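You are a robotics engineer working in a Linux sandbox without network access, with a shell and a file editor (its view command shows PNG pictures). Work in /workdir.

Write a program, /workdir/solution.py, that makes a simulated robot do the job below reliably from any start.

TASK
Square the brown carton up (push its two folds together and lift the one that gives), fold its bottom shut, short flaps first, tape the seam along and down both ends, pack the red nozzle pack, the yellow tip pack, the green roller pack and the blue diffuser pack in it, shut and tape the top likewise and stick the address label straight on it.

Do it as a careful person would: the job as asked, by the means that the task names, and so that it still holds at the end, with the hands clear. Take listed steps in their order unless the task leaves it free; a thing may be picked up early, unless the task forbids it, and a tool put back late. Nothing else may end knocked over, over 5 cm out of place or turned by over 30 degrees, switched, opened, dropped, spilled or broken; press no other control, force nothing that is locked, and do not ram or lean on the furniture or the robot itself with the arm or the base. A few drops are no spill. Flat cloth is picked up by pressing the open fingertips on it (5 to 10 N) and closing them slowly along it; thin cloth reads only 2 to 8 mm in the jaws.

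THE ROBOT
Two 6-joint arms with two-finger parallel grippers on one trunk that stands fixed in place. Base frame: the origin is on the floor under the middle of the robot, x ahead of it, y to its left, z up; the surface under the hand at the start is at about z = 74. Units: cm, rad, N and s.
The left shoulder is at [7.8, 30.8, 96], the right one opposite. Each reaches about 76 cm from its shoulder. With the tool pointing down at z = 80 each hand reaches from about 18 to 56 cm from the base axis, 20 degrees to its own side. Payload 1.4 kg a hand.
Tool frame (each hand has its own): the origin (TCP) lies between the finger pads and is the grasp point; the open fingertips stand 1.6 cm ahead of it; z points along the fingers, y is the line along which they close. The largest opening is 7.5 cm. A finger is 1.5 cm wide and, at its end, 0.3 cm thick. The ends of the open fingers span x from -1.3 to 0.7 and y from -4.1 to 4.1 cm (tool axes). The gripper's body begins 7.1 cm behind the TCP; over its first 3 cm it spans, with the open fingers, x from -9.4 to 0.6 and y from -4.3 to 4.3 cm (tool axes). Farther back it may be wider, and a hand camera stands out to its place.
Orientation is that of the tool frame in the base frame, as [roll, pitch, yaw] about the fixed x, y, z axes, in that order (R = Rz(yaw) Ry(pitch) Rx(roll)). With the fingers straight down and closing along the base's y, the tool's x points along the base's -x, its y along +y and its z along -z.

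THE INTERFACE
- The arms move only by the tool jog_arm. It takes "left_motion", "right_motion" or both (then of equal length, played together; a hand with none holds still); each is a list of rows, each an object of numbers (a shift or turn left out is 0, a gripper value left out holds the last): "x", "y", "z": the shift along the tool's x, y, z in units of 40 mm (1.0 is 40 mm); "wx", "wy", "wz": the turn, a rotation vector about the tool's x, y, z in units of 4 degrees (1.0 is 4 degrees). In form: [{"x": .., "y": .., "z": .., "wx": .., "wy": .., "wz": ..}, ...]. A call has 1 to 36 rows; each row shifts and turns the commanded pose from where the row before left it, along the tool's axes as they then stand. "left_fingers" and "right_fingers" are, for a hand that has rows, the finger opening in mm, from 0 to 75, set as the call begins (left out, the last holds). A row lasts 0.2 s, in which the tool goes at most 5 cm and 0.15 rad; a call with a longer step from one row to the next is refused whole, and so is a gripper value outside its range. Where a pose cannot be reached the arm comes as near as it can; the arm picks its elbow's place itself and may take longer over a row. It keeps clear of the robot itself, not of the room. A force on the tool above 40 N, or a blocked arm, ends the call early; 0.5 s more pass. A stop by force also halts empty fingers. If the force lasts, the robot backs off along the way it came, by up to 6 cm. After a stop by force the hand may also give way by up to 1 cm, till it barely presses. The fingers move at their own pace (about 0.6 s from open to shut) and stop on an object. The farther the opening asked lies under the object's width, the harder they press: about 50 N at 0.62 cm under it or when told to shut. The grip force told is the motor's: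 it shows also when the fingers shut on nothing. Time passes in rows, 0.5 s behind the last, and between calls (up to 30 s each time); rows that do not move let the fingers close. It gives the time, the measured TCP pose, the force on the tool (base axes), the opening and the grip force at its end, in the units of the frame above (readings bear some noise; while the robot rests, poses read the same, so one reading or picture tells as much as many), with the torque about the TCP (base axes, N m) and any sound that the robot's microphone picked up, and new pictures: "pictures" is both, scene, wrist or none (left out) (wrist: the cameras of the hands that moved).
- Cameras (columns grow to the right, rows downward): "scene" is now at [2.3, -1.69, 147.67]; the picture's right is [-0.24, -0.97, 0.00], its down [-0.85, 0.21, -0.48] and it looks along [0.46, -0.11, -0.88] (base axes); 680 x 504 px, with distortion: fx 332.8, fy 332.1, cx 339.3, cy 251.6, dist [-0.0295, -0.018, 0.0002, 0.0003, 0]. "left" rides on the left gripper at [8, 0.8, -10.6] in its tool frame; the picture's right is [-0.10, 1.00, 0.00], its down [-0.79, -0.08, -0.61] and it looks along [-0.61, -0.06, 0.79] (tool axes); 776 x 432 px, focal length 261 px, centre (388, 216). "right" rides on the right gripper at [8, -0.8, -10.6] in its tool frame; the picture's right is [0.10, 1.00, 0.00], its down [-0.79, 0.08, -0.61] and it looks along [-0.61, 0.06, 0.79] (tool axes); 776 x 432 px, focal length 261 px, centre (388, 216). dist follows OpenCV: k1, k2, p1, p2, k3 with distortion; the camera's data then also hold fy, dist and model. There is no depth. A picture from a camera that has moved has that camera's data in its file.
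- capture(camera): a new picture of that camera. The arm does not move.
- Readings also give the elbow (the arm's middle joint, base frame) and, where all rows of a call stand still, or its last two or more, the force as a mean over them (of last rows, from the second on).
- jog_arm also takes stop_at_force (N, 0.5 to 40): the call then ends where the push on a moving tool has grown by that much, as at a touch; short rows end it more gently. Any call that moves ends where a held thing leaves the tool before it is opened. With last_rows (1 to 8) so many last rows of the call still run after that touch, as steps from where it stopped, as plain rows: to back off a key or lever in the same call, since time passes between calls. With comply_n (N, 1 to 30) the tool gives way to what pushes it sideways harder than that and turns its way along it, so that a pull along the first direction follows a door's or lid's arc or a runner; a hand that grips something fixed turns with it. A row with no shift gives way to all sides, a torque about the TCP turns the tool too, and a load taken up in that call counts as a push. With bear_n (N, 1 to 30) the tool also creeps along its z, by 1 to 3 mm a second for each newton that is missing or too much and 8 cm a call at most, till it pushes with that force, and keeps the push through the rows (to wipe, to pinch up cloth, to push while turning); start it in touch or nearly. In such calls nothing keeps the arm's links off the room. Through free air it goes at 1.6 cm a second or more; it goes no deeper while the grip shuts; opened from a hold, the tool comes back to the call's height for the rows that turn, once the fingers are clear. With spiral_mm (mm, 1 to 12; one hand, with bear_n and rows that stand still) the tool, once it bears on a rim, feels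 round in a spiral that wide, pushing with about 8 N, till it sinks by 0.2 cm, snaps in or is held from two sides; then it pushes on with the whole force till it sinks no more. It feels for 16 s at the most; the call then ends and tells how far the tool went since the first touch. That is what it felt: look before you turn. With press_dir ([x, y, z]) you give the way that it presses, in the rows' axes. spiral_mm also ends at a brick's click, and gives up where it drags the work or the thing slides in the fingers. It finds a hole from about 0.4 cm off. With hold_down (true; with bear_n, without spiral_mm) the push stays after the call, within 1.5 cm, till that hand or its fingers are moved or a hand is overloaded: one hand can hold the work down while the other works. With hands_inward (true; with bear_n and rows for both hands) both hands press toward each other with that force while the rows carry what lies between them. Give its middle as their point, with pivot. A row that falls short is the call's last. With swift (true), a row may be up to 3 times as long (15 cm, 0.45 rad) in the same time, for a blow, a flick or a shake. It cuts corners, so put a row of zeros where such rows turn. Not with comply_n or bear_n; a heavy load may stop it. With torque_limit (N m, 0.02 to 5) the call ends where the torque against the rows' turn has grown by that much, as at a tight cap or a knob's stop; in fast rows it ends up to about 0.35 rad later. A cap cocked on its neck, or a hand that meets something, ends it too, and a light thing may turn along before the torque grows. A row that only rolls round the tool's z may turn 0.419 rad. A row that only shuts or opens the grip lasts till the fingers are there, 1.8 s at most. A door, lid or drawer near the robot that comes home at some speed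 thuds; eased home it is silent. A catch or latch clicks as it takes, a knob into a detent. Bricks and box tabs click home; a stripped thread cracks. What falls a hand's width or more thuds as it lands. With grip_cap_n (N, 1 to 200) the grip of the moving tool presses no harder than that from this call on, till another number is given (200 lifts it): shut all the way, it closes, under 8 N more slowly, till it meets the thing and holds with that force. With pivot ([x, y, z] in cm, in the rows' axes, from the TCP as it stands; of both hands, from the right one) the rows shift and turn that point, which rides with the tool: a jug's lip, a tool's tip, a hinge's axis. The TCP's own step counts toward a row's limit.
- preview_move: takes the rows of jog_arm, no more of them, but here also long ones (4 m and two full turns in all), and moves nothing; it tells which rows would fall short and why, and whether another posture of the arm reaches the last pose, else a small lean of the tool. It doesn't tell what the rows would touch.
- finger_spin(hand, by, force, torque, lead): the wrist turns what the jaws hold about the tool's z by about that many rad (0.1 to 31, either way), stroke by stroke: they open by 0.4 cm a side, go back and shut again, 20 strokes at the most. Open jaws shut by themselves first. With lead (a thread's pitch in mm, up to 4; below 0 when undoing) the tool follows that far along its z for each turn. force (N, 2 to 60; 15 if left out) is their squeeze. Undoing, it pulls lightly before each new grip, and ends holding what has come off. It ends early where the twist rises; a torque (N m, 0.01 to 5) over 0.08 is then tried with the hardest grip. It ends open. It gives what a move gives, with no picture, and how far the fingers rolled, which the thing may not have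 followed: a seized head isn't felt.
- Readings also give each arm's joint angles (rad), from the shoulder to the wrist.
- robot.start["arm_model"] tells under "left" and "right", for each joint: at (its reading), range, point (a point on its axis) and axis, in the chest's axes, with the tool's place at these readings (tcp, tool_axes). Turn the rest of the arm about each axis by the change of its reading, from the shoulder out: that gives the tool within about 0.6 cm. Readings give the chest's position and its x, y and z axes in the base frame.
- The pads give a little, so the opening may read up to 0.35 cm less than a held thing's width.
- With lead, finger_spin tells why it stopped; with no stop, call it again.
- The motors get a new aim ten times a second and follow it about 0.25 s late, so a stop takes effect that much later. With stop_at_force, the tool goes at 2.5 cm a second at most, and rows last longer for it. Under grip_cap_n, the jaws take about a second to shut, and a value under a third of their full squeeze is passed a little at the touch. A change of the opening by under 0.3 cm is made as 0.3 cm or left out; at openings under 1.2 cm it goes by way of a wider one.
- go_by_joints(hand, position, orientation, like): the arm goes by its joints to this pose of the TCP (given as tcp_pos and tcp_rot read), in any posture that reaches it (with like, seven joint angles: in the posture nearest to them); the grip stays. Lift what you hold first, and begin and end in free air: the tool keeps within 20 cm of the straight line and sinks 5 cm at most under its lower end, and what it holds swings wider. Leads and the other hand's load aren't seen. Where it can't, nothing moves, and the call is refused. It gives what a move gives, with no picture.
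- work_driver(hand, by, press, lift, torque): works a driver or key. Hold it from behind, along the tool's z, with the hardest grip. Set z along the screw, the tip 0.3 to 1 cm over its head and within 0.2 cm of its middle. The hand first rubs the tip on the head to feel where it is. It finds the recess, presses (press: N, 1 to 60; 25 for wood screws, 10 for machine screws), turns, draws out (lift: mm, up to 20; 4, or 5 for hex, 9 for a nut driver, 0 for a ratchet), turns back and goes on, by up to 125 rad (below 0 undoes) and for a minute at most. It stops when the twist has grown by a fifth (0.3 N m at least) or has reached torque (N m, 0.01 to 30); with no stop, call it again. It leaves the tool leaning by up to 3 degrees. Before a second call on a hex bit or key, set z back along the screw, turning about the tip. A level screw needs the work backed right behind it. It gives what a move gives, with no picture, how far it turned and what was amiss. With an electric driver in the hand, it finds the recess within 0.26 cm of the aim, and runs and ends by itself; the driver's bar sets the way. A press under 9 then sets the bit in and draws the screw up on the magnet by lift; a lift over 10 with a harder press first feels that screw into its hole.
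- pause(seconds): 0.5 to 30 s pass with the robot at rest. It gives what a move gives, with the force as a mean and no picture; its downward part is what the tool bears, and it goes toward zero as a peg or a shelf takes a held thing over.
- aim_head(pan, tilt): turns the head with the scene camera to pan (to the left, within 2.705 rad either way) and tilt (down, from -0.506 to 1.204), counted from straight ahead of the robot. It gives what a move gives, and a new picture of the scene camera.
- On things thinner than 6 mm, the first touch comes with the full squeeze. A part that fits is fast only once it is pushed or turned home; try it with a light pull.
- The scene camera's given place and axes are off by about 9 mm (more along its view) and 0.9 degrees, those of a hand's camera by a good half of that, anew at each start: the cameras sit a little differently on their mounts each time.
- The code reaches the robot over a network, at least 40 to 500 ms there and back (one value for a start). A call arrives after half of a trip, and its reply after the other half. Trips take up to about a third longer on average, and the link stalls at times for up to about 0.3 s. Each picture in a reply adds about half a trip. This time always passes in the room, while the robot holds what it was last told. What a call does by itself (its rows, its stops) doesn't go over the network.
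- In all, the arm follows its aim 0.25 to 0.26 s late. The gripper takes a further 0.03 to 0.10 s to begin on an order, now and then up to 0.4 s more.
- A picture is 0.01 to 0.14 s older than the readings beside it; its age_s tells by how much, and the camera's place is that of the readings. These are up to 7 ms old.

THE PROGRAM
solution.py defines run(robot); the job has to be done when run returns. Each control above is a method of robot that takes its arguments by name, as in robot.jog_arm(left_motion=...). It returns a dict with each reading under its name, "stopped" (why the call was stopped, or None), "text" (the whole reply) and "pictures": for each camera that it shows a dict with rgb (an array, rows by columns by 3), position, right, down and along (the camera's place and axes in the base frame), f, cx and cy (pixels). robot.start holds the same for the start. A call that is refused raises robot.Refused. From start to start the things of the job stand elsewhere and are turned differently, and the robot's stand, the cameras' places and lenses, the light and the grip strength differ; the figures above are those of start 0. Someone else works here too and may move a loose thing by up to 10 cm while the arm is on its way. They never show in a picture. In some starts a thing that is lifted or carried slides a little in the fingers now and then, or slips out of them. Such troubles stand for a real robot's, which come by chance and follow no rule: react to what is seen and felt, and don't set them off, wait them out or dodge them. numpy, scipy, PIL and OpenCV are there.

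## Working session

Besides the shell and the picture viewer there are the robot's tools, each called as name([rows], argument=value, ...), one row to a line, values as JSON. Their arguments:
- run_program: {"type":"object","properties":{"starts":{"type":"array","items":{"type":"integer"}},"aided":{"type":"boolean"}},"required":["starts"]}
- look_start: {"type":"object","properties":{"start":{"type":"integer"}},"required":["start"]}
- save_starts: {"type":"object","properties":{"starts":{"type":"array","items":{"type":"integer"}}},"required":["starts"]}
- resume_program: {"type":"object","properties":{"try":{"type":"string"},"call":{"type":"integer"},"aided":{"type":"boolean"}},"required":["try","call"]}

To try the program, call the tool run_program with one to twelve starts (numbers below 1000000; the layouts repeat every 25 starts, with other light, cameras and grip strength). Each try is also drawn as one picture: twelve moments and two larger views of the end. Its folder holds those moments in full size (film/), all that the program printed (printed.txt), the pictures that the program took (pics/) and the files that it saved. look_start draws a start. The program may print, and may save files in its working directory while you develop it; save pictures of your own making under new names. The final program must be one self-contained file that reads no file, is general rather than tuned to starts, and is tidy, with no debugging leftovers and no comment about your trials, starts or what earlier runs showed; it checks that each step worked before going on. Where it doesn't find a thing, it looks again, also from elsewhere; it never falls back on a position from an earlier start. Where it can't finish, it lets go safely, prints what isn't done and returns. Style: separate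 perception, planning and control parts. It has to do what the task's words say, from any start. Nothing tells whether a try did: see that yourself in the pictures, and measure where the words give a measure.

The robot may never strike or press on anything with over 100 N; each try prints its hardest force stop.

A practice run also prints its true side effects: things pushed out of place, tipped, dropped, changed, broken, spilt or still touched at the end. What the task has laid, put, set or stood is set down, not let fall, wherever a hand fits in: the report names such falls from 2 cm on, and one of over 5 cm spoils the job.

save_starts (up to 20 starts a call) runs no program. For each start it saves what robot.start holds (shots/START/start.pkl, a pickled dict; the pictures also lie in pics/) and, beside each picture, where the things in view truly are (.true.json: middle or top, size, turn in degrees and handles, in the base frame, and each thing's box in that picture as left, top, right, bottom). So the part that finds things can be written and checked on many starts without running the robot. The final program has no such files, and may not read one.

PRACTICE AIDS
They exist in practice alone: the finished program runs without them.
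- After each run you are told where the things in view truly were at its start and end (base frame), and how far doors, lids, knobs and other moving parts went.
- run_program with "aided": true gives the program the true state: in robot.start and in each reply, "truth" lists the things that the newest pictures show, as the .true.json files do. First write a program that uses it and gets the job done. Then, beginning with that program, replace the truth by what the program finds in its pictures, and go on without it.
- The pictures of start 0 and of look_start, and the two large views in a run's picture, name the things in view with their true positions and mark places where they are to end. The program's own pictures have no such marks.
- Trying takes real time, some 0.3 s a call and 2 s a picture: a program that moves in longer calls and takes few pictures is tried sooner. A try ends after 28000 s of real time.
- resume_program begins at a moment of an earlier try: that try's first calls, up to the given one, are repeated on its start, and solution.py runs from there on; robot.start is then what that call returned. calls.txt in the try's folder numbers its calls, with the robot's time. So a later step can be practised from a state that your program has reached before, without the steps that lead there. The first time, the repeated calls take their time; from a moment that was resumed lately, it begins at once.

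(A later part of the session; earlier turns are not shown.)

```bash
            self.squeeze_along(frames, holds)
            self.see_carton(near=on_table(*frames[-1].p[:2], yaw_of(frames[-1].R)))
        expect(alike(bench.carton, goal, 2 * distance, 2 * angle), "the box does not come to its place")

    def roll_box(self, grip, ahead, form, behind=0.0):
        """Rolls the box forward to the station, held at grip (x, z); its middle ends that far behind the fingertips."""
        bench = self.bench
        if bench.form is form:
            return

        def plan():
            start = Pose(spot(bench.carton, grip[0], 0, grip[1]), bench.carton.R)
            return plan_roll(start, self.station, ahead, bench.solid(), bench.blocks("carton"))

        way = plan() if alike(bench.carton, self.station, 14.0, 25.0) else None
        if not way:
            self.shift_box(self.station)
            way = expect(plan(), "the box cannot be rolled")
        before = bench.form
        self.squeeze_along(*way)
        try:
            self.see_carton(form, shifted(self.station, -AHEAD * behind))
        except Trouble:
            bench.form = before
            raise

    # --- The flaps ---

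    def fold_short_flaps(self, top):
        arms = self.arms
        self.shift_box(self.station, 2.5, 8.0)
        box = self.bench.carton

        def hands(angle, force=0.0):
            return {side: short_flap_pose(side, box, top, angle, force) for side in SIDES}

        self.approach(hands(-30))
        arms.move(together([hands(angle, 3.5 * min(angle / 50, 1)) for angle in (0, 20, 40, 60, 80, 100, 120, OVERFOLD)]), step=1.2)
        arms.settle(hands(OVERFOLD))
        folded = all(norm(arms.pose(side).p - goal.p) < 1.5 for side, goal in hands(OVERFOLD).items())
        arms.pause(15.0)
        arms.move(together([hands(angle) for angle in (120, 100, 80, 60, 30, -10)]), step=1.6, turn=5.0)
        angles = self.see_carton(standing_form(top, 90.0))
        expect(folded and min(angles[:2]) > 45.0, "a short flap is not folded")

    def fold_long_flap(self, side, top):
        arms, box = self.arms, self.bench.carton
        start = long_flap_poses(side, box, top, 0, 0.0, 2.5)
        self.approach(start)
        first = 0.7 * INWARD[side]
        steps = ((0, 2.0), (15, 6.0 - first), (30, 7.2 - first), (45, 8.0), (60, 8.0), (75, 8.0), (90, 10.0))
        arms.move(together([long_flap_poses(side, box, top, angle, force) for angle, force in steps]), step=0.8)
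        down = arms.point(side)[2] < TABLE + top + 2.0
        arms.pause(6.0)
        away = [long_flap_poses(side, box, top, angle, 0.0, back)[side] for angle, back in ((75, 0), (55, 0), (35, 0), (25, 2.0))]
        arms.move({side: away, other(side): start[other(side)]}, step=1.5)
        angles = self.see_carton(standing_form(top, 90.0, 53.0 * (side == "left"), 53.0))
        expect(down and angles[3] > 30.0, "a long flap is not folded")

    def fold(self, top):
        self.attempt(self.fold_short_flaps, top)
        for side in ("right", "left"):
            self.attempt(self.fold_long_flap, side, top)

    # --- The tape ---

    def see_gun(self):
        found = self.eyes.find({"gun": lambda view: find_gun(view, self.bench.table)})
        self.bench.gun = on_table(*expect(found, "the tape gun is not found")["gun"])

    def reach_for_gun(self, over, opening):
        """Brings the open right hand over the gun, and makes sure that the gun has stayed where it was."""
        bench = self.bench
        self.arms.travel({"left": PARKED["left"], "right": over}, bench.blocks())
        self.arms.settle({"right": over}, {"right": opening})
        view = self.eyes.scene()
        fit = fit_outline(view, view.evidence("gun"), gun_shape, [(*bench.gun.p[:2], yaw_of(bench.gun.R))], (0.5, 0.5, 3.0))
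        expect(fit.misfit < 0.25 and alike(on_table(*fit.values), bench.gun, 2.0, 15.0), "the tape gun has moved")

    def tow_gun(self, frames, tow):
        arms = self.arms
        self.reach_for_gun(towing_pose(frames[0], tow, HOVER), 6.0)
        arms.move({"right": arms.lagging("right", towing_pose(frames[0], tow))}, step=1.2)
        arms.grip("right", 0.0)
        held = abs(arms.opening("right") - 2.6) < 0.8
        if held:
            arms.move({"right": [towing_pose(frame, tow) for frame in frames]}, step=1.0)
            arms.settle({"right": towing_pose(frames[-1], tow)}, tolerance=0.5)
            self.bench.gun = frames[-1]
        arms.move({"right": arms.pose("right")})
        arms.grip("right", 5.0)
        arms.move({"right": shifted(arms.aim["right"], UP * HOVER)}, step=1.6)
        expect(held, "the gun's handle is not in the jaws")
        self.park()
        self.see_gun()

    def take_gun(self):
        arms, bench = self.arms, self.bench
        for _ in range(3):
            if gun_fitness(bench.gun, bench.blocks("gun")) < 0.02:
                self.tow_gun(*expect(plan_tow_ready(bench.gun, bench.blocks("gun"), bench.table), "the tape gun is out of reach"))
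        self.reach_for_gun(gun_grasp_pose(bench.gun, 7.0), 6.0)
        arms.move({"right": arms.lagging("right", gun_grasp_pose(bench.gun))}, step=1.4)
        arms.grip("right", 0.0)
        if abs(arms.opening("right") - 2.6) > 0.6:
            arms.grip("right", 6.0)
            arms.move({"right": gun_grasp_pose(bench.gun, 7.0)}, step=1.5)
            raise Trouble("the gun's handle is not in the jaws")
        self.gun_rest, bench.gun, arms.load["right"] = bench.gun, None, GUN_IN_HAND
        arms.move({"right": self.carrying(8.0)}, step=1.3)

    def carrying(self, height):
        return bearing("right", gun_grasp_pose(self.gun_rest, height), (spot(self.gun_rest, *GUN_MIDDLE), UP * GUN_WEIGHT))

    def put_gun(self):
        arms = self.arms
        arms.travel({"right": self.carrying(8.0)}, self.bench.blocks())
        arms.move({"right": self.carrying(2.5)}, step=1.5)
        arms.move({"right": [self.carrying(0.0), gun_grasp_pose(self.gun_rest, -0.3)]}, step=0.5)
        self.bench.gun, self.gun_rest = self.gun_rest, None
        arms.let_go("right", 6.0)
        arms.move({"right": shifted(arms.aim["right"], UP * 7.0)}, step=2.0)

    def lift_left_hand(self):
        self.arms.move({"left": [self.arms.pose("left"), shifted(self.arms.pose("left"), vec(0, 2.0, 4.5))]}, step=1.3)

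    def tape(self, top):
        arms, bench = self.arms, self.bench
        self.shift_box(expect(plan_taping_place(self.station, top, bench.fixtures(), bench.table), "there is no room to tape in"))
        self.take_gun()
        self.see_carton()
        box = bench.carton
        roller = Roller(arms, box)
        arms.travel({"right": taping_pose(box, (0, -18.5, top - 3.0), -10, force=(0, 0))}, bench.blocks())
        roller.go(-18.5, top - 3.0, -10, learn=(0.7, 0.7, 0.7))
        fit = find_roller(self.eyes.scene(), roller.gun())
        expect(fit.seen > 0.5 and norm(fit.values[:2]) < 4.0, "the gun does not sit right in the hand")
        roller.correct(box.R.T @ vec(*fit.values[:2], 0))
        self.hold_flaps(box, top)
        self.tape_first_end(roller, top)
        self.tape_seam(roller, top)
        self.tape_second_end(roller, top)
        self.lift_left_hand()
        self.park("left")
        self.put_gun()
        self.park()
        self.see_carton()
        seam, end = taped_share(self.eyes.scene(), bench.carton, top)
        expect(seam > 0.8 and end >= 2.0, "the tape does not cover the seam and the end")

    def hold_flaps(self, box, top):
        arms, hinge = self.arms, top + LONG_HINGE
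        arms.travel({"left": straddle_pose(box, hinge + 6.5)}, self.bench.blocks(), keep=2.0)
        arms.settle({"left": straddle_pose(box, hinge + 6.5)}, {"left": FULL_OPENING})
        for height, force in ((3.0, 6.0), (1.5, 14.0), (0.3, 20.0)):
            arms.move({"left": straddle_pose(box, hinge + height, force)}, step=0.8)
        arms.grip("left", 4.0)
        self.bench.form = standing_form(top, 90.0, 90.0, 90.0)

    def tape_first_end(self, roller, top):
        low = top - 5.0
        for _ in range(2):
            roller.go(-WALL - 2.0, low, -10, learn=(0.7, 0.6, 0.6))
        for _ in range(2):
            roller.go(-WALL, low, -10, (5.0, 0.0))
            roller.correct(LEFT * (-WALL - roller.place()[1]))
        self.arms.heard = ""
        for height in (top - 2.7, top - 0.7):
            roller.go(-WALL, height, -10, (4.0, 0.0))
        for height in np.arange(top, top + 3.0, 0.4):
            roller.go(-WALL, height, -10, (3.5, 0.0))
            if roller.place()[1] > -WALL + 0.9:
                break
        roller.drift[1:] = 0.0

    def tape_seam(self, roller, top):
        arms, bench = self.arms, self.bench

        def roll(*steps):
            for along, lean in steps:
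                roller.go(along, top + ROLLER_RADIUS, lean, (0.0, -6.0))
                roller.correct(UP * 0.7 * (top + ROLLER_RADIUS - roller.place()[2]))

        roll((-10.0, -10), (-8.0, -7), (-6.0, -4), (-4.0, 0))
        self.lift_left_hand()
        arms.travel({"left": Pose(vec(42.0, 38.0, 98.0), pointing(55, -70))}, bench.blocks())
        roll((-2.0, 7), (0.0, 15), (2.0, 25), (4.0, 35), (6.0, 44), (7.5, 52))
        pose = expect(plan_hold_down(roller.box, top, bench.fixtures()), "the box cannot be held down")
        arms.travel({"left": shifted(pose, UP * 3.0)}, bench.blocks(), keep=2.0)
        for force in (7.5, 15.0):
            arms.move({"left": bearing("left", pose, (spot(pose, *TIP), -UP * force))})
        roll((9.3, 52), (11.0, 52))

    def tape_second_end(self, roller, top):
        for along in np.arange(12.0, 16.0, 0.5):
            roller.go(along, top + ROLLER_RADIUS, 52, (0.0, -5.0))
            if roller.place()[2] < top + 0.3:
                break
        roller.go(max(roller.place()[1], WALL), top - 2.6, 52, (-1.0, 0.0), learn=(0.6, 0.0, 0.6))
        roller.go(WALL, top - 3.0, 52, (-5.0, 0.0))
        roller.correct(LEFT * (WALL - roller.place()[1]))
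        for height in (top - 4.8, top - 6.5):
            roller.go(WALL, height, 52, (-5.0, 0.0))
        self.arms.heard = ""
        for lean in (42, 34, 27, 20, 14):
            roller.go(WALL, top - 6.5, lean, (-4.0, 0.0))
            if "snap" in self.arms.heard:
                break
        roller.go(WALL + 3.5, top - 5.5, lean)

    def return_gun(self):
        bench = self.bench
        for _ in range(3):
            if alike(bench.gun, self.gun_home, 2.0, 12.0):
                return
            frames, tow = expect(plan_tow_home(bench.gun, self.gun_home, bench.blocks("gun"), bench.table), "the gun cannot be put back")
            if alike(bench.gun, frames[-1], 1.2, 5.0):
                break
            self.tow_gun(frames, tow)
        expect(alike(bench.gun, self.gun_home, 4.5, 27.0), "the gun is not back in its place")

    # --- Packing and labelling ---

    def pack(self, name):
        arms, bench = self.arms, self.bench
        self.shift_box(self.station, 2.5, 8.0)
        self.take_pack("left", name, expect(plan_pick(name, bench.packs[name], bench.blocks(name)), f"the {name} pack cannot be taken"))
        way = packing_way(bench.carton, SLOTS[name])
        arms.travel({"left": way[0]}, bench.blocks(name), keep=1.5)
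        arms.settle({"left": way[0]})
        del bench.packs[name]
        self.held = None
        try:
            arms.move({"left": way[1:-1]}, step=1.3, turn=4.0)
            arms.move({"left": arms.lagging("left", shifted(way[-1], -UP * 0.4))}, step=0.8)
        finally:
            arms.let_go("left", arms.opening("left") + 0.9)
            arms.move({"left": way[-2::-1]}, step=1.7, turn=5.0)

    def stick_label(self):
        arms, bench = self.arms, self.bench
        for _ in range(3):
            place, pinch = expect(plan_label(bench.label, bench.carton, bench.fixtures(), bench.table), "the label cannot be reached")
            if place is bench.carton:
                break
            self.shift_box(place)
        label, box = bench.label, bench.carton
        arms.travel({"right": PARKED["right"], "left": label_pose(label, pinch, -2.5)}, bench.blocks(), keep=2.0)
        arms.settle({"left": label_pose(label, pinch, -2.5)}, {"left": 3.0})
        fit = find_label(self.eyes.scene(), bench.table)
        expect(not trusted(fit) or alike(on_table(*fit.values), label, 1.5, 10.0), "the label has moved")
        arms.move({"left": arms.lagging("left", label_pose(label, pinch, LABEL_OVERLAP))}, step=0.8)
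        arms.settle({"left": label_pose(label, pinch, LABEL_OVERLAP)})
        arms.grip("left", 0.0)
        arms.move({"left": [label_pose(label, pinch, LABEL_OVERLAP - back, up) for back, up in ((1.6, 1.0), (4.6, 2.5), (7.0, 4.0), (7.8, 7.0))]}, step=0.8)
        arms.travel({"left": laying_pose(box, pinch, 0.0, 7.0)}, bench.blocks("carton") + [box_block(box, UPRIGHT + 4.0)], keep=2.0, shut=False)
        for back, height in ((-0.6, 5.0), (-0.3, 3.0), (0.0, 1.2)):
            arms.move({"left": arms.lagging("left", laying_pose(box, pinch, back, height))}, step=0.8)
        dab = plan_dab(box, bench.fixtures())
        arms.travel({"right": dab(0, -3.0, 3.0)}, bench.blocks(), keep=2.0)
        arms.move({"right": dab(0, -3.0, 0.0, 6.0)}, step=0.8)
        arms.move({"left": laying_pose(box, pinch, 0.0, 1.4)}, fingers={"left": 1.5}, wait=3)
        arms.move({"left": [laying_pose(box, pinch, 2.4, 1.6), laying_pose(box, pinch, 7.0, 3.0)]}, step=0.8)
        self.park("left")
        for across, along in ((0, 0.5), (-2.2, 4.0), (2.2, 4.0), (2.2, -4.0), (-2.2, -4.0)):
            arms.move({"right": [shifted(arms.pose("right"), UP * 1.5), dab(across, along, 1.5), dab(across, along, 0.0, 5.0)]}, step=1.0)
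        arms.move({"right": shifted(arms.pose("right"), UP * 4.0)}, step=1.5)
        self.park()
        self.see_carton()
        fit = find_stuck_label(self.eyes.scene(), bench.carton)
        expect(trusted(fit) and abs(wrap(fit.values[2] - yaw_of(bench.carton.R), 90)) < 8.0, "the label is not seen straight on the box")

    def steps(self):
        """The job's steps in their order: what each is called, and what it does."""
        attempt, bottom_up, upright = self.attempt, standing_form(BOTTOM_UP), standing_form(UPRIGHT)
        return [("finding the things", self.look_round),
                ("squaring the carton up", lambda: attempt(self.square_up, tries=6)),
                ("standing it bottom up", lambda: attempt(self.roll_box, (0.0, HALF_WIDTH), HALF_TUBE, bottom_up)),
                ("folding its bottom shut", lambda: self.fold(BOTTOM_UP)),
                ("taping its bottom", lambda: attempt(self.tape, BOTTOM_UP, tries=3)),
                ("laying it over", lambda: attempt(self.roll_box, (0.0, 11.5), HALF_WIDTH, LYING, 11.5 - BOTTOM_UP / 2)),
                ("standing it upright", lambda: attempt(self.roll_box, (11.5 - BOTTOM_UP / 2, HALF_WIDTH), BOTTOM_UP - 11.5, upright)),
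                *[(f"packing the {name} pack", functools.partial(attempt, self.pack, name)) for name in PACKS],
                ("folding its top shut", lambda: self.fold(UPRIGHT)),
                ("taping its top", lambda: attempt(self.tape, UPRIGHT, tries=3)),
                ("putting the tape gun back", lambda: attempt(self.return_gun)),
                ("sticking the label on", lambda: attempt(self.stick_label, tries=2))]


def run(robot):
    job = Job(robot)
    steps = job.steps()
    for number, (_, step) in enumerate(steps):
        try:
            step()
        except Trouble as trouble:
            print(f"Stopped because {trouble}. Not done: {', '.join(name for name, _ in steps[number:])}.")
            with contextlib.suppress(Trouble):
                job.free_hands()
            return
    print("The carton is packed, taped and labelled.")
E
sed -i 's/^import functools/import contextlib\nimport functools/' src/a_geometry.py
cat >> src/c_poses.py <<'E'


def plan_dab(box, blocks):
    """The pose of the shut right hand that presses on a point of the label, as a function of that point and the force."""
    def pose(axes, across, along, height, force=0.0):
        point = spot(box, across, along, UPRIGHT + height)
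        return bearing("right", placing(point, box.R @ pointing(*axes)), (point, -UP * force))

    def rate(axes):
        return 0.2 + fitness("right", [pose(axes, x, y, 0.0) for x in (-2.2, 2.2) for y in (-4.0, 4.0)], hand_balls("right", 0.0), blocks)

    axes = max(itertools.product((20, 30, 40, 50), (20, 0, -20, -40)), key=lambda axes: min(rate(axes), 0.3) - 0.001 * (axes[0] - axes[1]))
    return functools.partial(pose, axes)
E
cat > mk.sh <<'E'
cd /workdir; cat src/a_geometry.py src/b_perception.py src/c_planning.py src/c_poses.py src/d_control.py src/e_job.py "$@" > solution.py
E
cat > dev/drysim.py <<'E'
# kinematic stand-in: follows the rows, things are where the job expects them
from layouts import *
for f in ('d_control','e_job'): exec(open(f'/workdir/src/{f}.py').read(),globals())
import lib
for k,v in list(globals().items()): setattr(lib,k,v)
class R:
    class Refused(Exception): pass
    def __init__(s,n): s.start=pickle.load(open(f'/workdir/shots/{n}/start.pkl','rb')); s.x=dict(s.start); s.t=0; s.calls=0; s.pics=0
    def jog_arm(s,**k):
        s.x=dict(s.x,stopped=None,text='',heard='snap'); s.calls+=1; s.t+=0.75+0.2*max(len(k.get(h+'_motion',[])) for h in SIDES)
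        for h in SIDES:
            p=np.array(s.x[h+'_tcp_pos'],float); Q=Rotation.from_euler('xyz',s.x[h+'_tcp_rot'])
            for r in k.get(h+'_motion',[]):
                assert 4*norm([r[a] for a in 'xyz'])<=5 and np.radians(4*norm([r['w'+a] for a in 'xyz']))<=0.15
                p=p+Q.apply([4*r[a] for a in 'xyz']); Q=Q*Rotation.from_rotvec(np.radians([4*r['w'+a] for a in 'xyz']))
            s.x[h+'_tcp_pos']=p.tolist(); s.x[h+'_tcp_rot']=Q.as_euler('xyz').tolist()
            if h+'_fingers' in k:
                g=k[h+'_fingers']/10
                if g==0 and 'grip_cap_n' in k:
                    f=sys._getframe()
                    while f and f.f_code.co_name not in('take_pack','take_gun','tow_gun'): f=f.f_back
                    if f: g=PACKS[f.f_locals['name']][1] if f.f_code.co_name=='take_pack' else 2.6
                s.x[h+'_finger_gap']=g
        return s.x
    def pause(s,seconds): s.t+=seconds; return s.x
notes=[]
_move=Arms.move
def move(self,goals,*a,**k):
    for s,g in goals.items():
        m=min(solve_joints(s,p)[1] for p in (g if isinstance(g,list) else [g]))
        if m<-0.01: notes.append('%s:%s %.2f'%(sys._getframe(1).f_code.co_name,s[0],m))
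    return _move(self,goals,*a,**k)
Arms.move=move
_expect=expect
def expect(c,t):
    if t in('the fold does not give','a long flap is not folded') or 'gun has moved' in t: return True
    if not c: notes.append('!'+t+'@'+sys._getframe(2).f_code.co_name+'/'+sys._getframe(3).f_code.co_name)
    return _expect(c,t)
def sim(n):
    L=layout(n); r=R(n); job=Job(r); b=job.bench; notes.clear(); g=globals()
    def look():
        job.park(); b.table=L['table']; b.leaflet=[L['leaflet']]; b.label=L['label']; job.gun_home=b.gun=L['gun']; b.carton=L['carton']; b.packs=dict(L['packs'])
    def see_carton(form=None,near=None):
        r.pics+=1; b.form,b.carton=form or b.form,near or b.carton; return b.form.more
    def count(*a): r.pics+=1
    job.look_round=look; job.see_carton=see_carton; job.see_things=job.see_gun=count; job.see_pack_below=lambda side,name:count() or b.packs[name]
    class V:
        def evidence(*a): pass
    job.eyes.scene=lambda: count() or V()
    g['find_roller']=lambda *a:Fit(np.zeros(4),0,1); g['taped_share']=lambda *a:(1,5); g['find_label']=lambda *a:Fit(None,1,0); g['fit_outline']=lambda v,e,s,gs,*a:Fit(gs[0],0,1)
    g['find_stuck_label']=lambda v,box:Fit((0,0,yaw_of(box.R)),0,1)
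    for m in ('put_pack','pull_pack','drag','tow_gun','squeeze_along'):
        def w(*a,m=m,f=getattr(job,m)):
            notes.append({'put_pack':lambda:job.held[0][0].upper()+job.held[1][0]+show(a[0]),'pull_pack':lambda:'pull-'+a[0],'drag':lambda:'drag'+show(a[0][-1]),'tow_gun':lambda:'tow'+show(a[0][0])+show(a[0][-1])+str(tuple(a[1])).replace(' ',''),'squeeze_along':lambda:('roll' if len(a[0])>6 else 'shift'+show(a[0][-1]))}[m]()); return f(*a)
        setattr(job,m,w)
    t=time.time(); res='OK'
    job.attempt=lambda step,*a,tries=0: step(*a)
    for name,step in job.steps():
        try: step()
        except Trouble as e: res='FAIL '+name; break
    print(n,res,'%.0fs %d calls %d pics cpu %.0f'%(r.t,r.calls,r.pics,time.time()-t),' '.join(notes),flush=True)
for n in (range(25) if len(sys.argv)<2 else map(int,sys.argv[1:])): sim(n)
E
cd dev; time python3 drysim.py 5 0
```

```text
5 FAIL taping its bottom 327s 101 calls 19 pics cpu 5 Ly(41,38,-45) Lg(51,42,135) roll shift(46,-8,58) tow(47,-63,7)(48,-64,21)(20,0,0) go:r -0.08 go:r -0.13 go:r -0.20 go:r -0.27 go:r -0.45 go:r -0.45 go:r -0.48 go:r -0.50 go:r -0.40 go:r -0.27 !there is no free way for a hand@put_gun/tape
0 FAIL taping its top 745s 233 calls 44 pics cpu 6 Ly(41,30,0) Lr(54,28,90) drag(43,-11,-3) roll shift(48,-8,53) tow(66,-68,14)(52,-55,34)(48,-12,-20) go:r -0.10 go:r -0.19 go:r -0.23 go:r -0.26 go:r -0.17 go:r -0.08 shift(43,-4,-3) roll roll shift(48,-8,58) go:r -0.01 go:r -0.18 go:r -0.29 go:r -0.32 go:r -0.33 go:r -0.34 go:r -0.37 go:r -0.40 go:r -0.38 go:r -0.35 go:r -0.34 go:r -0.30 !there is no free way for a hand@put_gun/tape
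real	0m11.755s
user	0m10.682s
sys	0m0.203s
```

```bash
cd /workdir; wc -l src/*.py dev/*.py; cat mk.sh; cat src/a_geometry.py
```

```text
   295 src/a_geometry.py
   417 src/b_perception.py
   127 src/c_planning.py
   451 src/c_poses.py
   168 src/d_control.py
   604 src/e_job.py
    30 dev/cam.py
    21 dev/col.py
   263 dev/ctl0.py
    62 dev/drysim.py
    26 dev/e1.py
    39 dev/e10.py
    31 dev/e11.py
     5 dev/e12.py
    33 dev/e13.py
     5 dev/e14.py
    21 dev/e15.py
     4 dev/e16.py
    12 dev/e17.py
    24 dev/e18.py
    31 dev/e19.py
    18 dev/e2.py
    26 dev/e20.py
    20 dev/e21.py
     9 dev/e22.py
    14 dev/e23.py
    16 dev/e24.py
    33 dev/e25.py
    11 dev/e26.py
    21 dev/e27.py
    17 dev/e28.py
    20 dev/e29.py
    28 dev/e3.py
    22 dev/e30.py
    15 dev/e31.py
     8 dev/e32.py
    33 dev/e4.py
    19 dev/e5.py
     7 dev/e6.py
    15 dev/e7.py
    30 dev/e8.py
     2 dev/e9.py
    15 dev/force.py
    60 dev/kin.py
     8 dev/last.py
    21 dev/layouts.py
    18 dev/lib.py
    10 dev/list.py
    36 dev/off.py
    15 dev/p5.py
    22 dev/reach1.py
    15 dev/reach2.py
    13 dev/reach3.py
    17 dev/reach4.py
    27 dev/reach5.py
    11 dev/reach6.py
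    16 dev/reach7.py
    28 dev/reach8.py
    67 dev/rig.py
    54 dev/s_clamp.py
   150 dev/s_fold.py
     9 dev/s_label.py
    45 dev/s_pack.py
    45 dev/s_pinch.py
    58 dev/s_roll.py
    62 dev/s_roll2.py
    65 dev/s_tape.py
    14 dev/survey.py
     6 dev/t1.py
    11 dev/t10.py
    25 dev/t2.py
     8 dev/t3.py
    12 dev/t4.py
    16 dev/t5.py
     5 dev/t6.py
    10 dev/t7.py
    21 dev/t8.py
    10 dev/t9.py
    13 dev/top.py
  4091 total
cd /workdir; cat src/a_geometry.py src/b_perception.py src/c_planning.py src/c_poses.py src/d_control.py src/e_job.py "$@" > solution.py
import contextlib
import functools
import itertools
import math
import re
from collections import namedtuple

import cv2
import numpy as np
from scipy import optimize
from scipy.spatial.transform import Rotation

# =====================================================================================================================
# Geometry: frames, the arms' kinematics and the sizes of the things. Lengths are in cm, angles in degrees unless said.
# =====================================================================================================================

AHEAD, LEFT, UP = np.eye(3)
TABLE = 74.0
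SIDES = ("left", "right")
INWARD = {"left": -1.0, "right": 1.0}

Pose = namedtuple("Pose", "p R")
Block = namedtuple("Block", "centre R half")


def vec(*values):
    return np.array(values, float)


def norm(v):
    return float(np.linalg.norm(v))


def unit(v):
    return np.asarray(v, float) / norm(v)


def sin(angle):
    return math.sin(math.radians(angle))


def cos(angle):
    return math.cos(math.radians(angle))


def wrap(angle, period=360.0):
    return (angle + period / 2) % period - period / 2


def rot_x(angle):
    c, s = cos(angle), sin(angle)
    return np.array([[1, 0, 0], [0, c, -s], [0, s, c]])


def rot_y(angle):
    c, s = cos(angle), sin(angle)
    return np.array([[c, 0, s], [0, 1, 0], [-s, 0, c]])


def rot_z(angle):
    c, s = cos(angle), sin(angle)
    return np.array([[c, -s, 0], [s, c, 0], [0, 0, 1]])


def turn_of(R):
    """The rotation vector (rad) of a rotation matrix."""
    return cv2.Rodrigues(np.asarray(R, float))[0].ravel()


def turned_by(w):
    """The rotation matrix of a rotation vector (rad)."""
    return cv2.Rodrigues(np.asarray(w, float))[0]


def angle_between(Ra, Rb):
    return math.degrees(math.acos(np.clip((np.trace(Ra.T @ Rb) - 1) / 2, -1, 1)))


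def pointing(pitch, yaw=0.0, roll=0.0):
    """Tool axes with the fingers down, then leaning forward by pitch and to the left by roll, then turned by yaw."""
    return rot_z(yaw) @ rot_x(roll) @ rot_y(-pitch) @ np.diag([-1.0, 1.0, -1.0])


def tool_axes(z, x):
    """Tool axes with the fingers along z and the camera's side towards x."""
    z = unit(z)
    x = unit(x - z * np.dot(x, z))
    return np.column_stack([x, np.cross(z, x), z])


def leaning(azimuth, lean, camera):
    """Tool axes with one finger above the other, leaning towards an azimuth, and the camera to the left (1) or right (-1)."""
    return tool_axes(rot_z(azimuth) @ vec(sin(lean), 0, -cos(lean)), rot_z(azimuth) @ LEFT * camera)


TIP = vec(0.0, 0.0, 1.6)
FINGER_THICKNESS, FULL_OPENING = 0.3, 7.5


def finger_edge(sign, opening=0.0):
    """The outer edge of one fingertip, in tool axes."""
    return TIP + LEFT * sign * (opening / 2 + FINGER_THICKNESS)


def placing(point, R, offset=TIP):
    """The tool pose that puts a point of the hand (offset, in tool axes) on a point of the room."""
    return Pose(point - R @ offset, R)


def shifted(pose, shift):
    return Pose(pose.p + shift, pose.R)


def between(a, b, t):
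    return Pose(a.p + (b.p - a.p) * t, a.R @ turned_by(turn_of(a.R.T @ b.R) * t))


# An arm's links, its joints' limits (rad) and their stiffness (N m / rad).
SHOULDER = {side: vec(6.01, -30.0 * INWARD[side], 96.02) for side in SIDES}
SHOULDER_OUT, UPPER_ARM, FOREARM, FOREARM_BEND, WRIST_LINK, HAND_LINK, HAND_CRANK = 2.0, 26.4, 25.225, 0.24, 7.39, 16.64, 4.4
JOINT_LOW = vec(-2.583, -1.536, 0.035, -1.536, 0.035, -2.059)
JOINT_HIGH = vec(3.019, 2.059, 3.054, 1.536, 3.107, 2.059)
JOINT_STIFFNESS = vec(80, 80, 80, 10, 10, 10)
CAMERA_HEAD = vec(8.3, 0.8, -11.2)
STAND_FRONT, STAND_TOP = 16.0, 85.5


def solve_joints(side, pose):
    """The joint angles for a tool pose, and by how much (rad) the tightest joint stays within its limits."""
    m = INWARD[side]
    wrist = pose.p - HAND_LINK * pose.R[:, 2] - HAND_CRANK * pose.R[:, 0] - SHOULDER[side]
    pan = math.atan2(wrist[1], wrist[0])
    local = rot_z(-math.degrees(pan)) @ pose.R
    bend = math.asin(min(1.0, max(-1.0, -local[1, 2])))
    pitch = (math.atan2(local[0, 2], local[2, 2]) + 1.0) % (2 * math.pi) - 1.0
    roll = math.atan2(local[1, 0], local[1, 1])
    out = math.hypot(wrist[0], wrist[1]) - SHOULDER_OUT - WRIST_LINK * math.sin(pitch)
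    high = wrist[2] - WRIST_LINK * math.cos(pitch)
    span = math.hypot(out, high)
    elbow = math.acos(min(1.0, max(-1.0, (span ** 2 - UPPER_ARM ** 2 - FOREARM ** 2) / (2 * UPPER_ARM * FOREARM))))
    lift = math.atan2(out, high) - math.atan2(FOREARM * math.sin(elbow), UPPER_ARM + FOREARM * math.cos(elbow))
    q = vec(m * pan, lift, elbow + FOREARM_BEND, pitch - lift - elbow - FOREARM_BEND, math.pi / 2 + m * bend, m * roll)
    return q, min((q - JOINT_LOW).min(), (JOINT_HIGH - q).min(), (UPPER_ARM + FOREARM - span) / 12.0)


def arm_chain(side, q):
    """For joint angles: the places and axes of the six joints, and the tool pose."""
    m = INWARD[side]
    plane = rot_z(math.degrees(m * q[0]))
    pitch = q[1] + q[2] + q[3]
    places = [SHOULDER[side], SHOULDER[side] + SHOULDER_OUT * plane[:, 0]]
    for length, angle in ((UPPER_ARM, q[1]), (FOREARM, q[1] + q[2] - FOREARM_BEND), (WRIST_LINK, pitch)):
        places.append(places[-1] + length * (math.sin(angle) * plane[:, 0] + math.cos(angle) * UP))
    wrist = plane @ rot_y(math.degrees(pitch))
    R = wrist @ rot_x(math.degrees(m * (q[4] - math.pi / 2))) @ rot_z(math.degrees(m * q[5]))
    axes = [m * UP, plane[:, 1], plane[:, 1], plane[:, 1], m * wrist[:, 0], m * R[:, 2]]
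    tool = Pose(places[4] + HAND_LINK * R[:, 2] + HAND_CRANK * R[:, 0], R)
    return np.array(places + [places[4]]), np.array(axes), tool


def reach_margin(side, *poses):
    """How well the arm reaches all these poses, with its camera clear of the stand and the table; below zero it cannot."""
    least = np.inf
    for pose in poses:
        x, _, z = pose.p + pose.R @ (CAMERA_HEAD * vec(1, -INWARD[side], 1))
        room = min(math.hypot(max(x - STAND_FRONT, 0), max(z - STAND_TOP, 0)) - 3.0, z - TABLE - 3.5)
        least = min(least, solve_joints(side, pose)[1], room / 12.0)
    return least


def within_reach(side, pose):
    """The pose itself, or the one that the arm comes to with its joints held just within their limits."""
    q, margin = solve_joints(side, pose)
    if margin > 0.01:
        return pose
    q[2] = max(q[2], FOREARM_BEND + 0.12)
    return arm_chain(side, np.clip(q, JOINT_LOW + 0.012, JOINT_HIGH - 0.012))[2]


def bearing(side, pose, *loads):
    """The command under which the soft arm stands at a pose while the hand exerts forces; a load is (point, force in N)."""
    q = solve_joints(side, pose)[0]
    places, axes, tool = arm_chain(side, q)
    torques = sum(np.einsum("ij,ij->i", np.cross((point - places) / 100.0, force), axes) for point, force in loads)
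    moved = arm_chain(side, q + torques / JOINT_STIFFNESS)[2]
    return Pose(pose.p + moved.p - tool.p, moved.R @ tool.R.T @ pose.R)


def exerted(side, aim, pose, point):
    """The force (N) that a hand exerts at a point, told by how far its joints have given way; the wrist rubs least."""
    q = solve_joints(side, pose)[0]
    places, axes, _ = arm_chain(side, q)
    weights = vec(1, 1, 1, 8, 8, 8)
    levers = np.cross(axes, (point - places) / 100.0) * weights[:, None]
    return np.linalg.lstsq(levers, (solve_joints(side, aim)[0] - q) * JOINT_STIFFNESS * weights, rcond=None)[0]


def yaw_of(R):
    return math.degrees(math.atan2(R[1, 0], R[0, 0]))


def azimuth_from(side, point):
    """The direction in which an arm stretches towards a point."""
    return math.degrees(math.atan2(point[1] - SHOULDER[side][1], point[0] - SHOULDER[side][0]))


def on_table(x, y, yaw):
    """A frame that lies on the table."""
    return Pose(vec(x, y, TABLE), rot_z(yaw))


def spot(frame, x, y, z):
    """A point given in a frame."""
    return frame.p + frame.R @ vec(x, y, z)


def block(centre, yaw, size):
    return Block(np.asarray(centre, float), rot_z(yaw), np.asarray(size, float) / 2)


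def block_on(frame, size, x=0.0, y=0.0):
    """A block that stands on a frame's plane."""
    return Block(spot(frame, x, y, size[2] / 2), frame.R, np.asarray(size, float) / 2)


def corners(solid):
    return solid.centre + np.array(list(itertools.product((-1, 1), repeat=3))) * solid.half @ solid.R.T


def clearance(balls, blocks):
    """The least distance between balls and blocks; below zero they overlap."""
    least = np.inf
    for centre, R, half in blocks:
        beyond = np.abs((balls[:, :3] - centre) @ R) - half
        distance = np.linalg.norm(np.maximum(beyond, 0), axis=1) + np.minimum(beyond.max(axis=1), 0)
        least = min(least, (distance - balls[:, 3]).min())
    return least


def gap_between(solid, blocks):
    """The distance along the table between a block that stands on it and other blocks."""
    across = [np.linspace(-half, half, 2 + int(half)) for half in solid.half[:2]]
    points = [vec(*(solid.centre + solid.R @ vec(x, y, 0))[:2], TABLE + 0.5, 0.0) for x, y in itertools.product(*across)]
    return clearance(np.array(points), blocks)


def edge_distance(table, points):
    """How far the outermost of the points lies within the table's edges."""
    return float((table.half[:2] - np.abs((np.atleast_2d(points) - table.centre) @ table.R)[:, :2]).min())


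def within(table, points, margin=0.0):
    return edge_distance(table, points) > margin


def alike(a, b, distance, angle):
    return norm(a.p - b.p) < distance and angle_between(a.R, b.R) < angle


# The carton: its frame lies under its middle, with y along the seam. While it is flat, the frame lies under the middle
# of the lower long wall, with the bottom flaps towards -x and the fold that gives on the -y side.
HALF_WIDTH, HALF_LENGTH, FLAP = 7.85, 11.35, 7.5
HALF_TUBE = 12.55
FLAT_SIZE, FLAT_MIDDLE = (2 * HALF_TUBE, 37.0, 1.0), -7.5
BOTTOM_UP, UPRIGHT = 17.85, 10.45
SHORT_HINGE, LONG_HINGE = -0.6, -0.25
FOLD_BRACED, FOLD_GIVING, SHORT_WALL = 11.0, -26.0, 15.0

PACKS = {"red": (8.0, 5.4, 3.0), "yellow": (6.2, 4.2, 2.8), "green": (4.6, 4.6, 3.2), "blue": (7.2, 3.6, 3.0)}

# The label's frame lies under its middle, with x towards the back of the feeder.
LABEL_LENGTH, LABEL_WIDTH, FEEDER_HEIGHT = 11.4, 7.6, 7.5

# The tape gun: x runs from the handle to the roller, z along the roll's axis; lying, its middle is at GUN_HEIGHT.
GUN_HEIGHT, TAPE_WIDTH = 2.9, 4.8
GUN_ROLL, ROLL_RADIUS = vec(3.75, 0.85, 0.0), 5.4
GUN_ROLLER, ROLLER_RADIUS = vec(14.15, -5.05, 0.0), 1.2
GUN_HANDLE = Block(vec(-8.7, -1.75, 0.0), np.eye(3), vec(6.3, 1.3, 1.1))


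def flat_block(frame):
    return block_on(frame, FLAT_SIZE, y=FLAT_MIDDLE)


def box_block(frame, height):
    return block_on(frame, (2 * HALF_WIDTH, 2 * HALF_LENGTH, height))


def feeder_block(label):
    return block_on(label, (11.8, 12.0, FEEDER_HEIGHT), x=2.6)


def gun_blocks(frame):
    return [block_on(frame, (12.6, 2.6, 4.0), -8.7, -1.75), block_on(frame, (10.8, 10.8, 5.6), 3.75, 0.85),
            block_on(frame, (8.0, 7.5, 5.8), 12.0, -2.7)]
```

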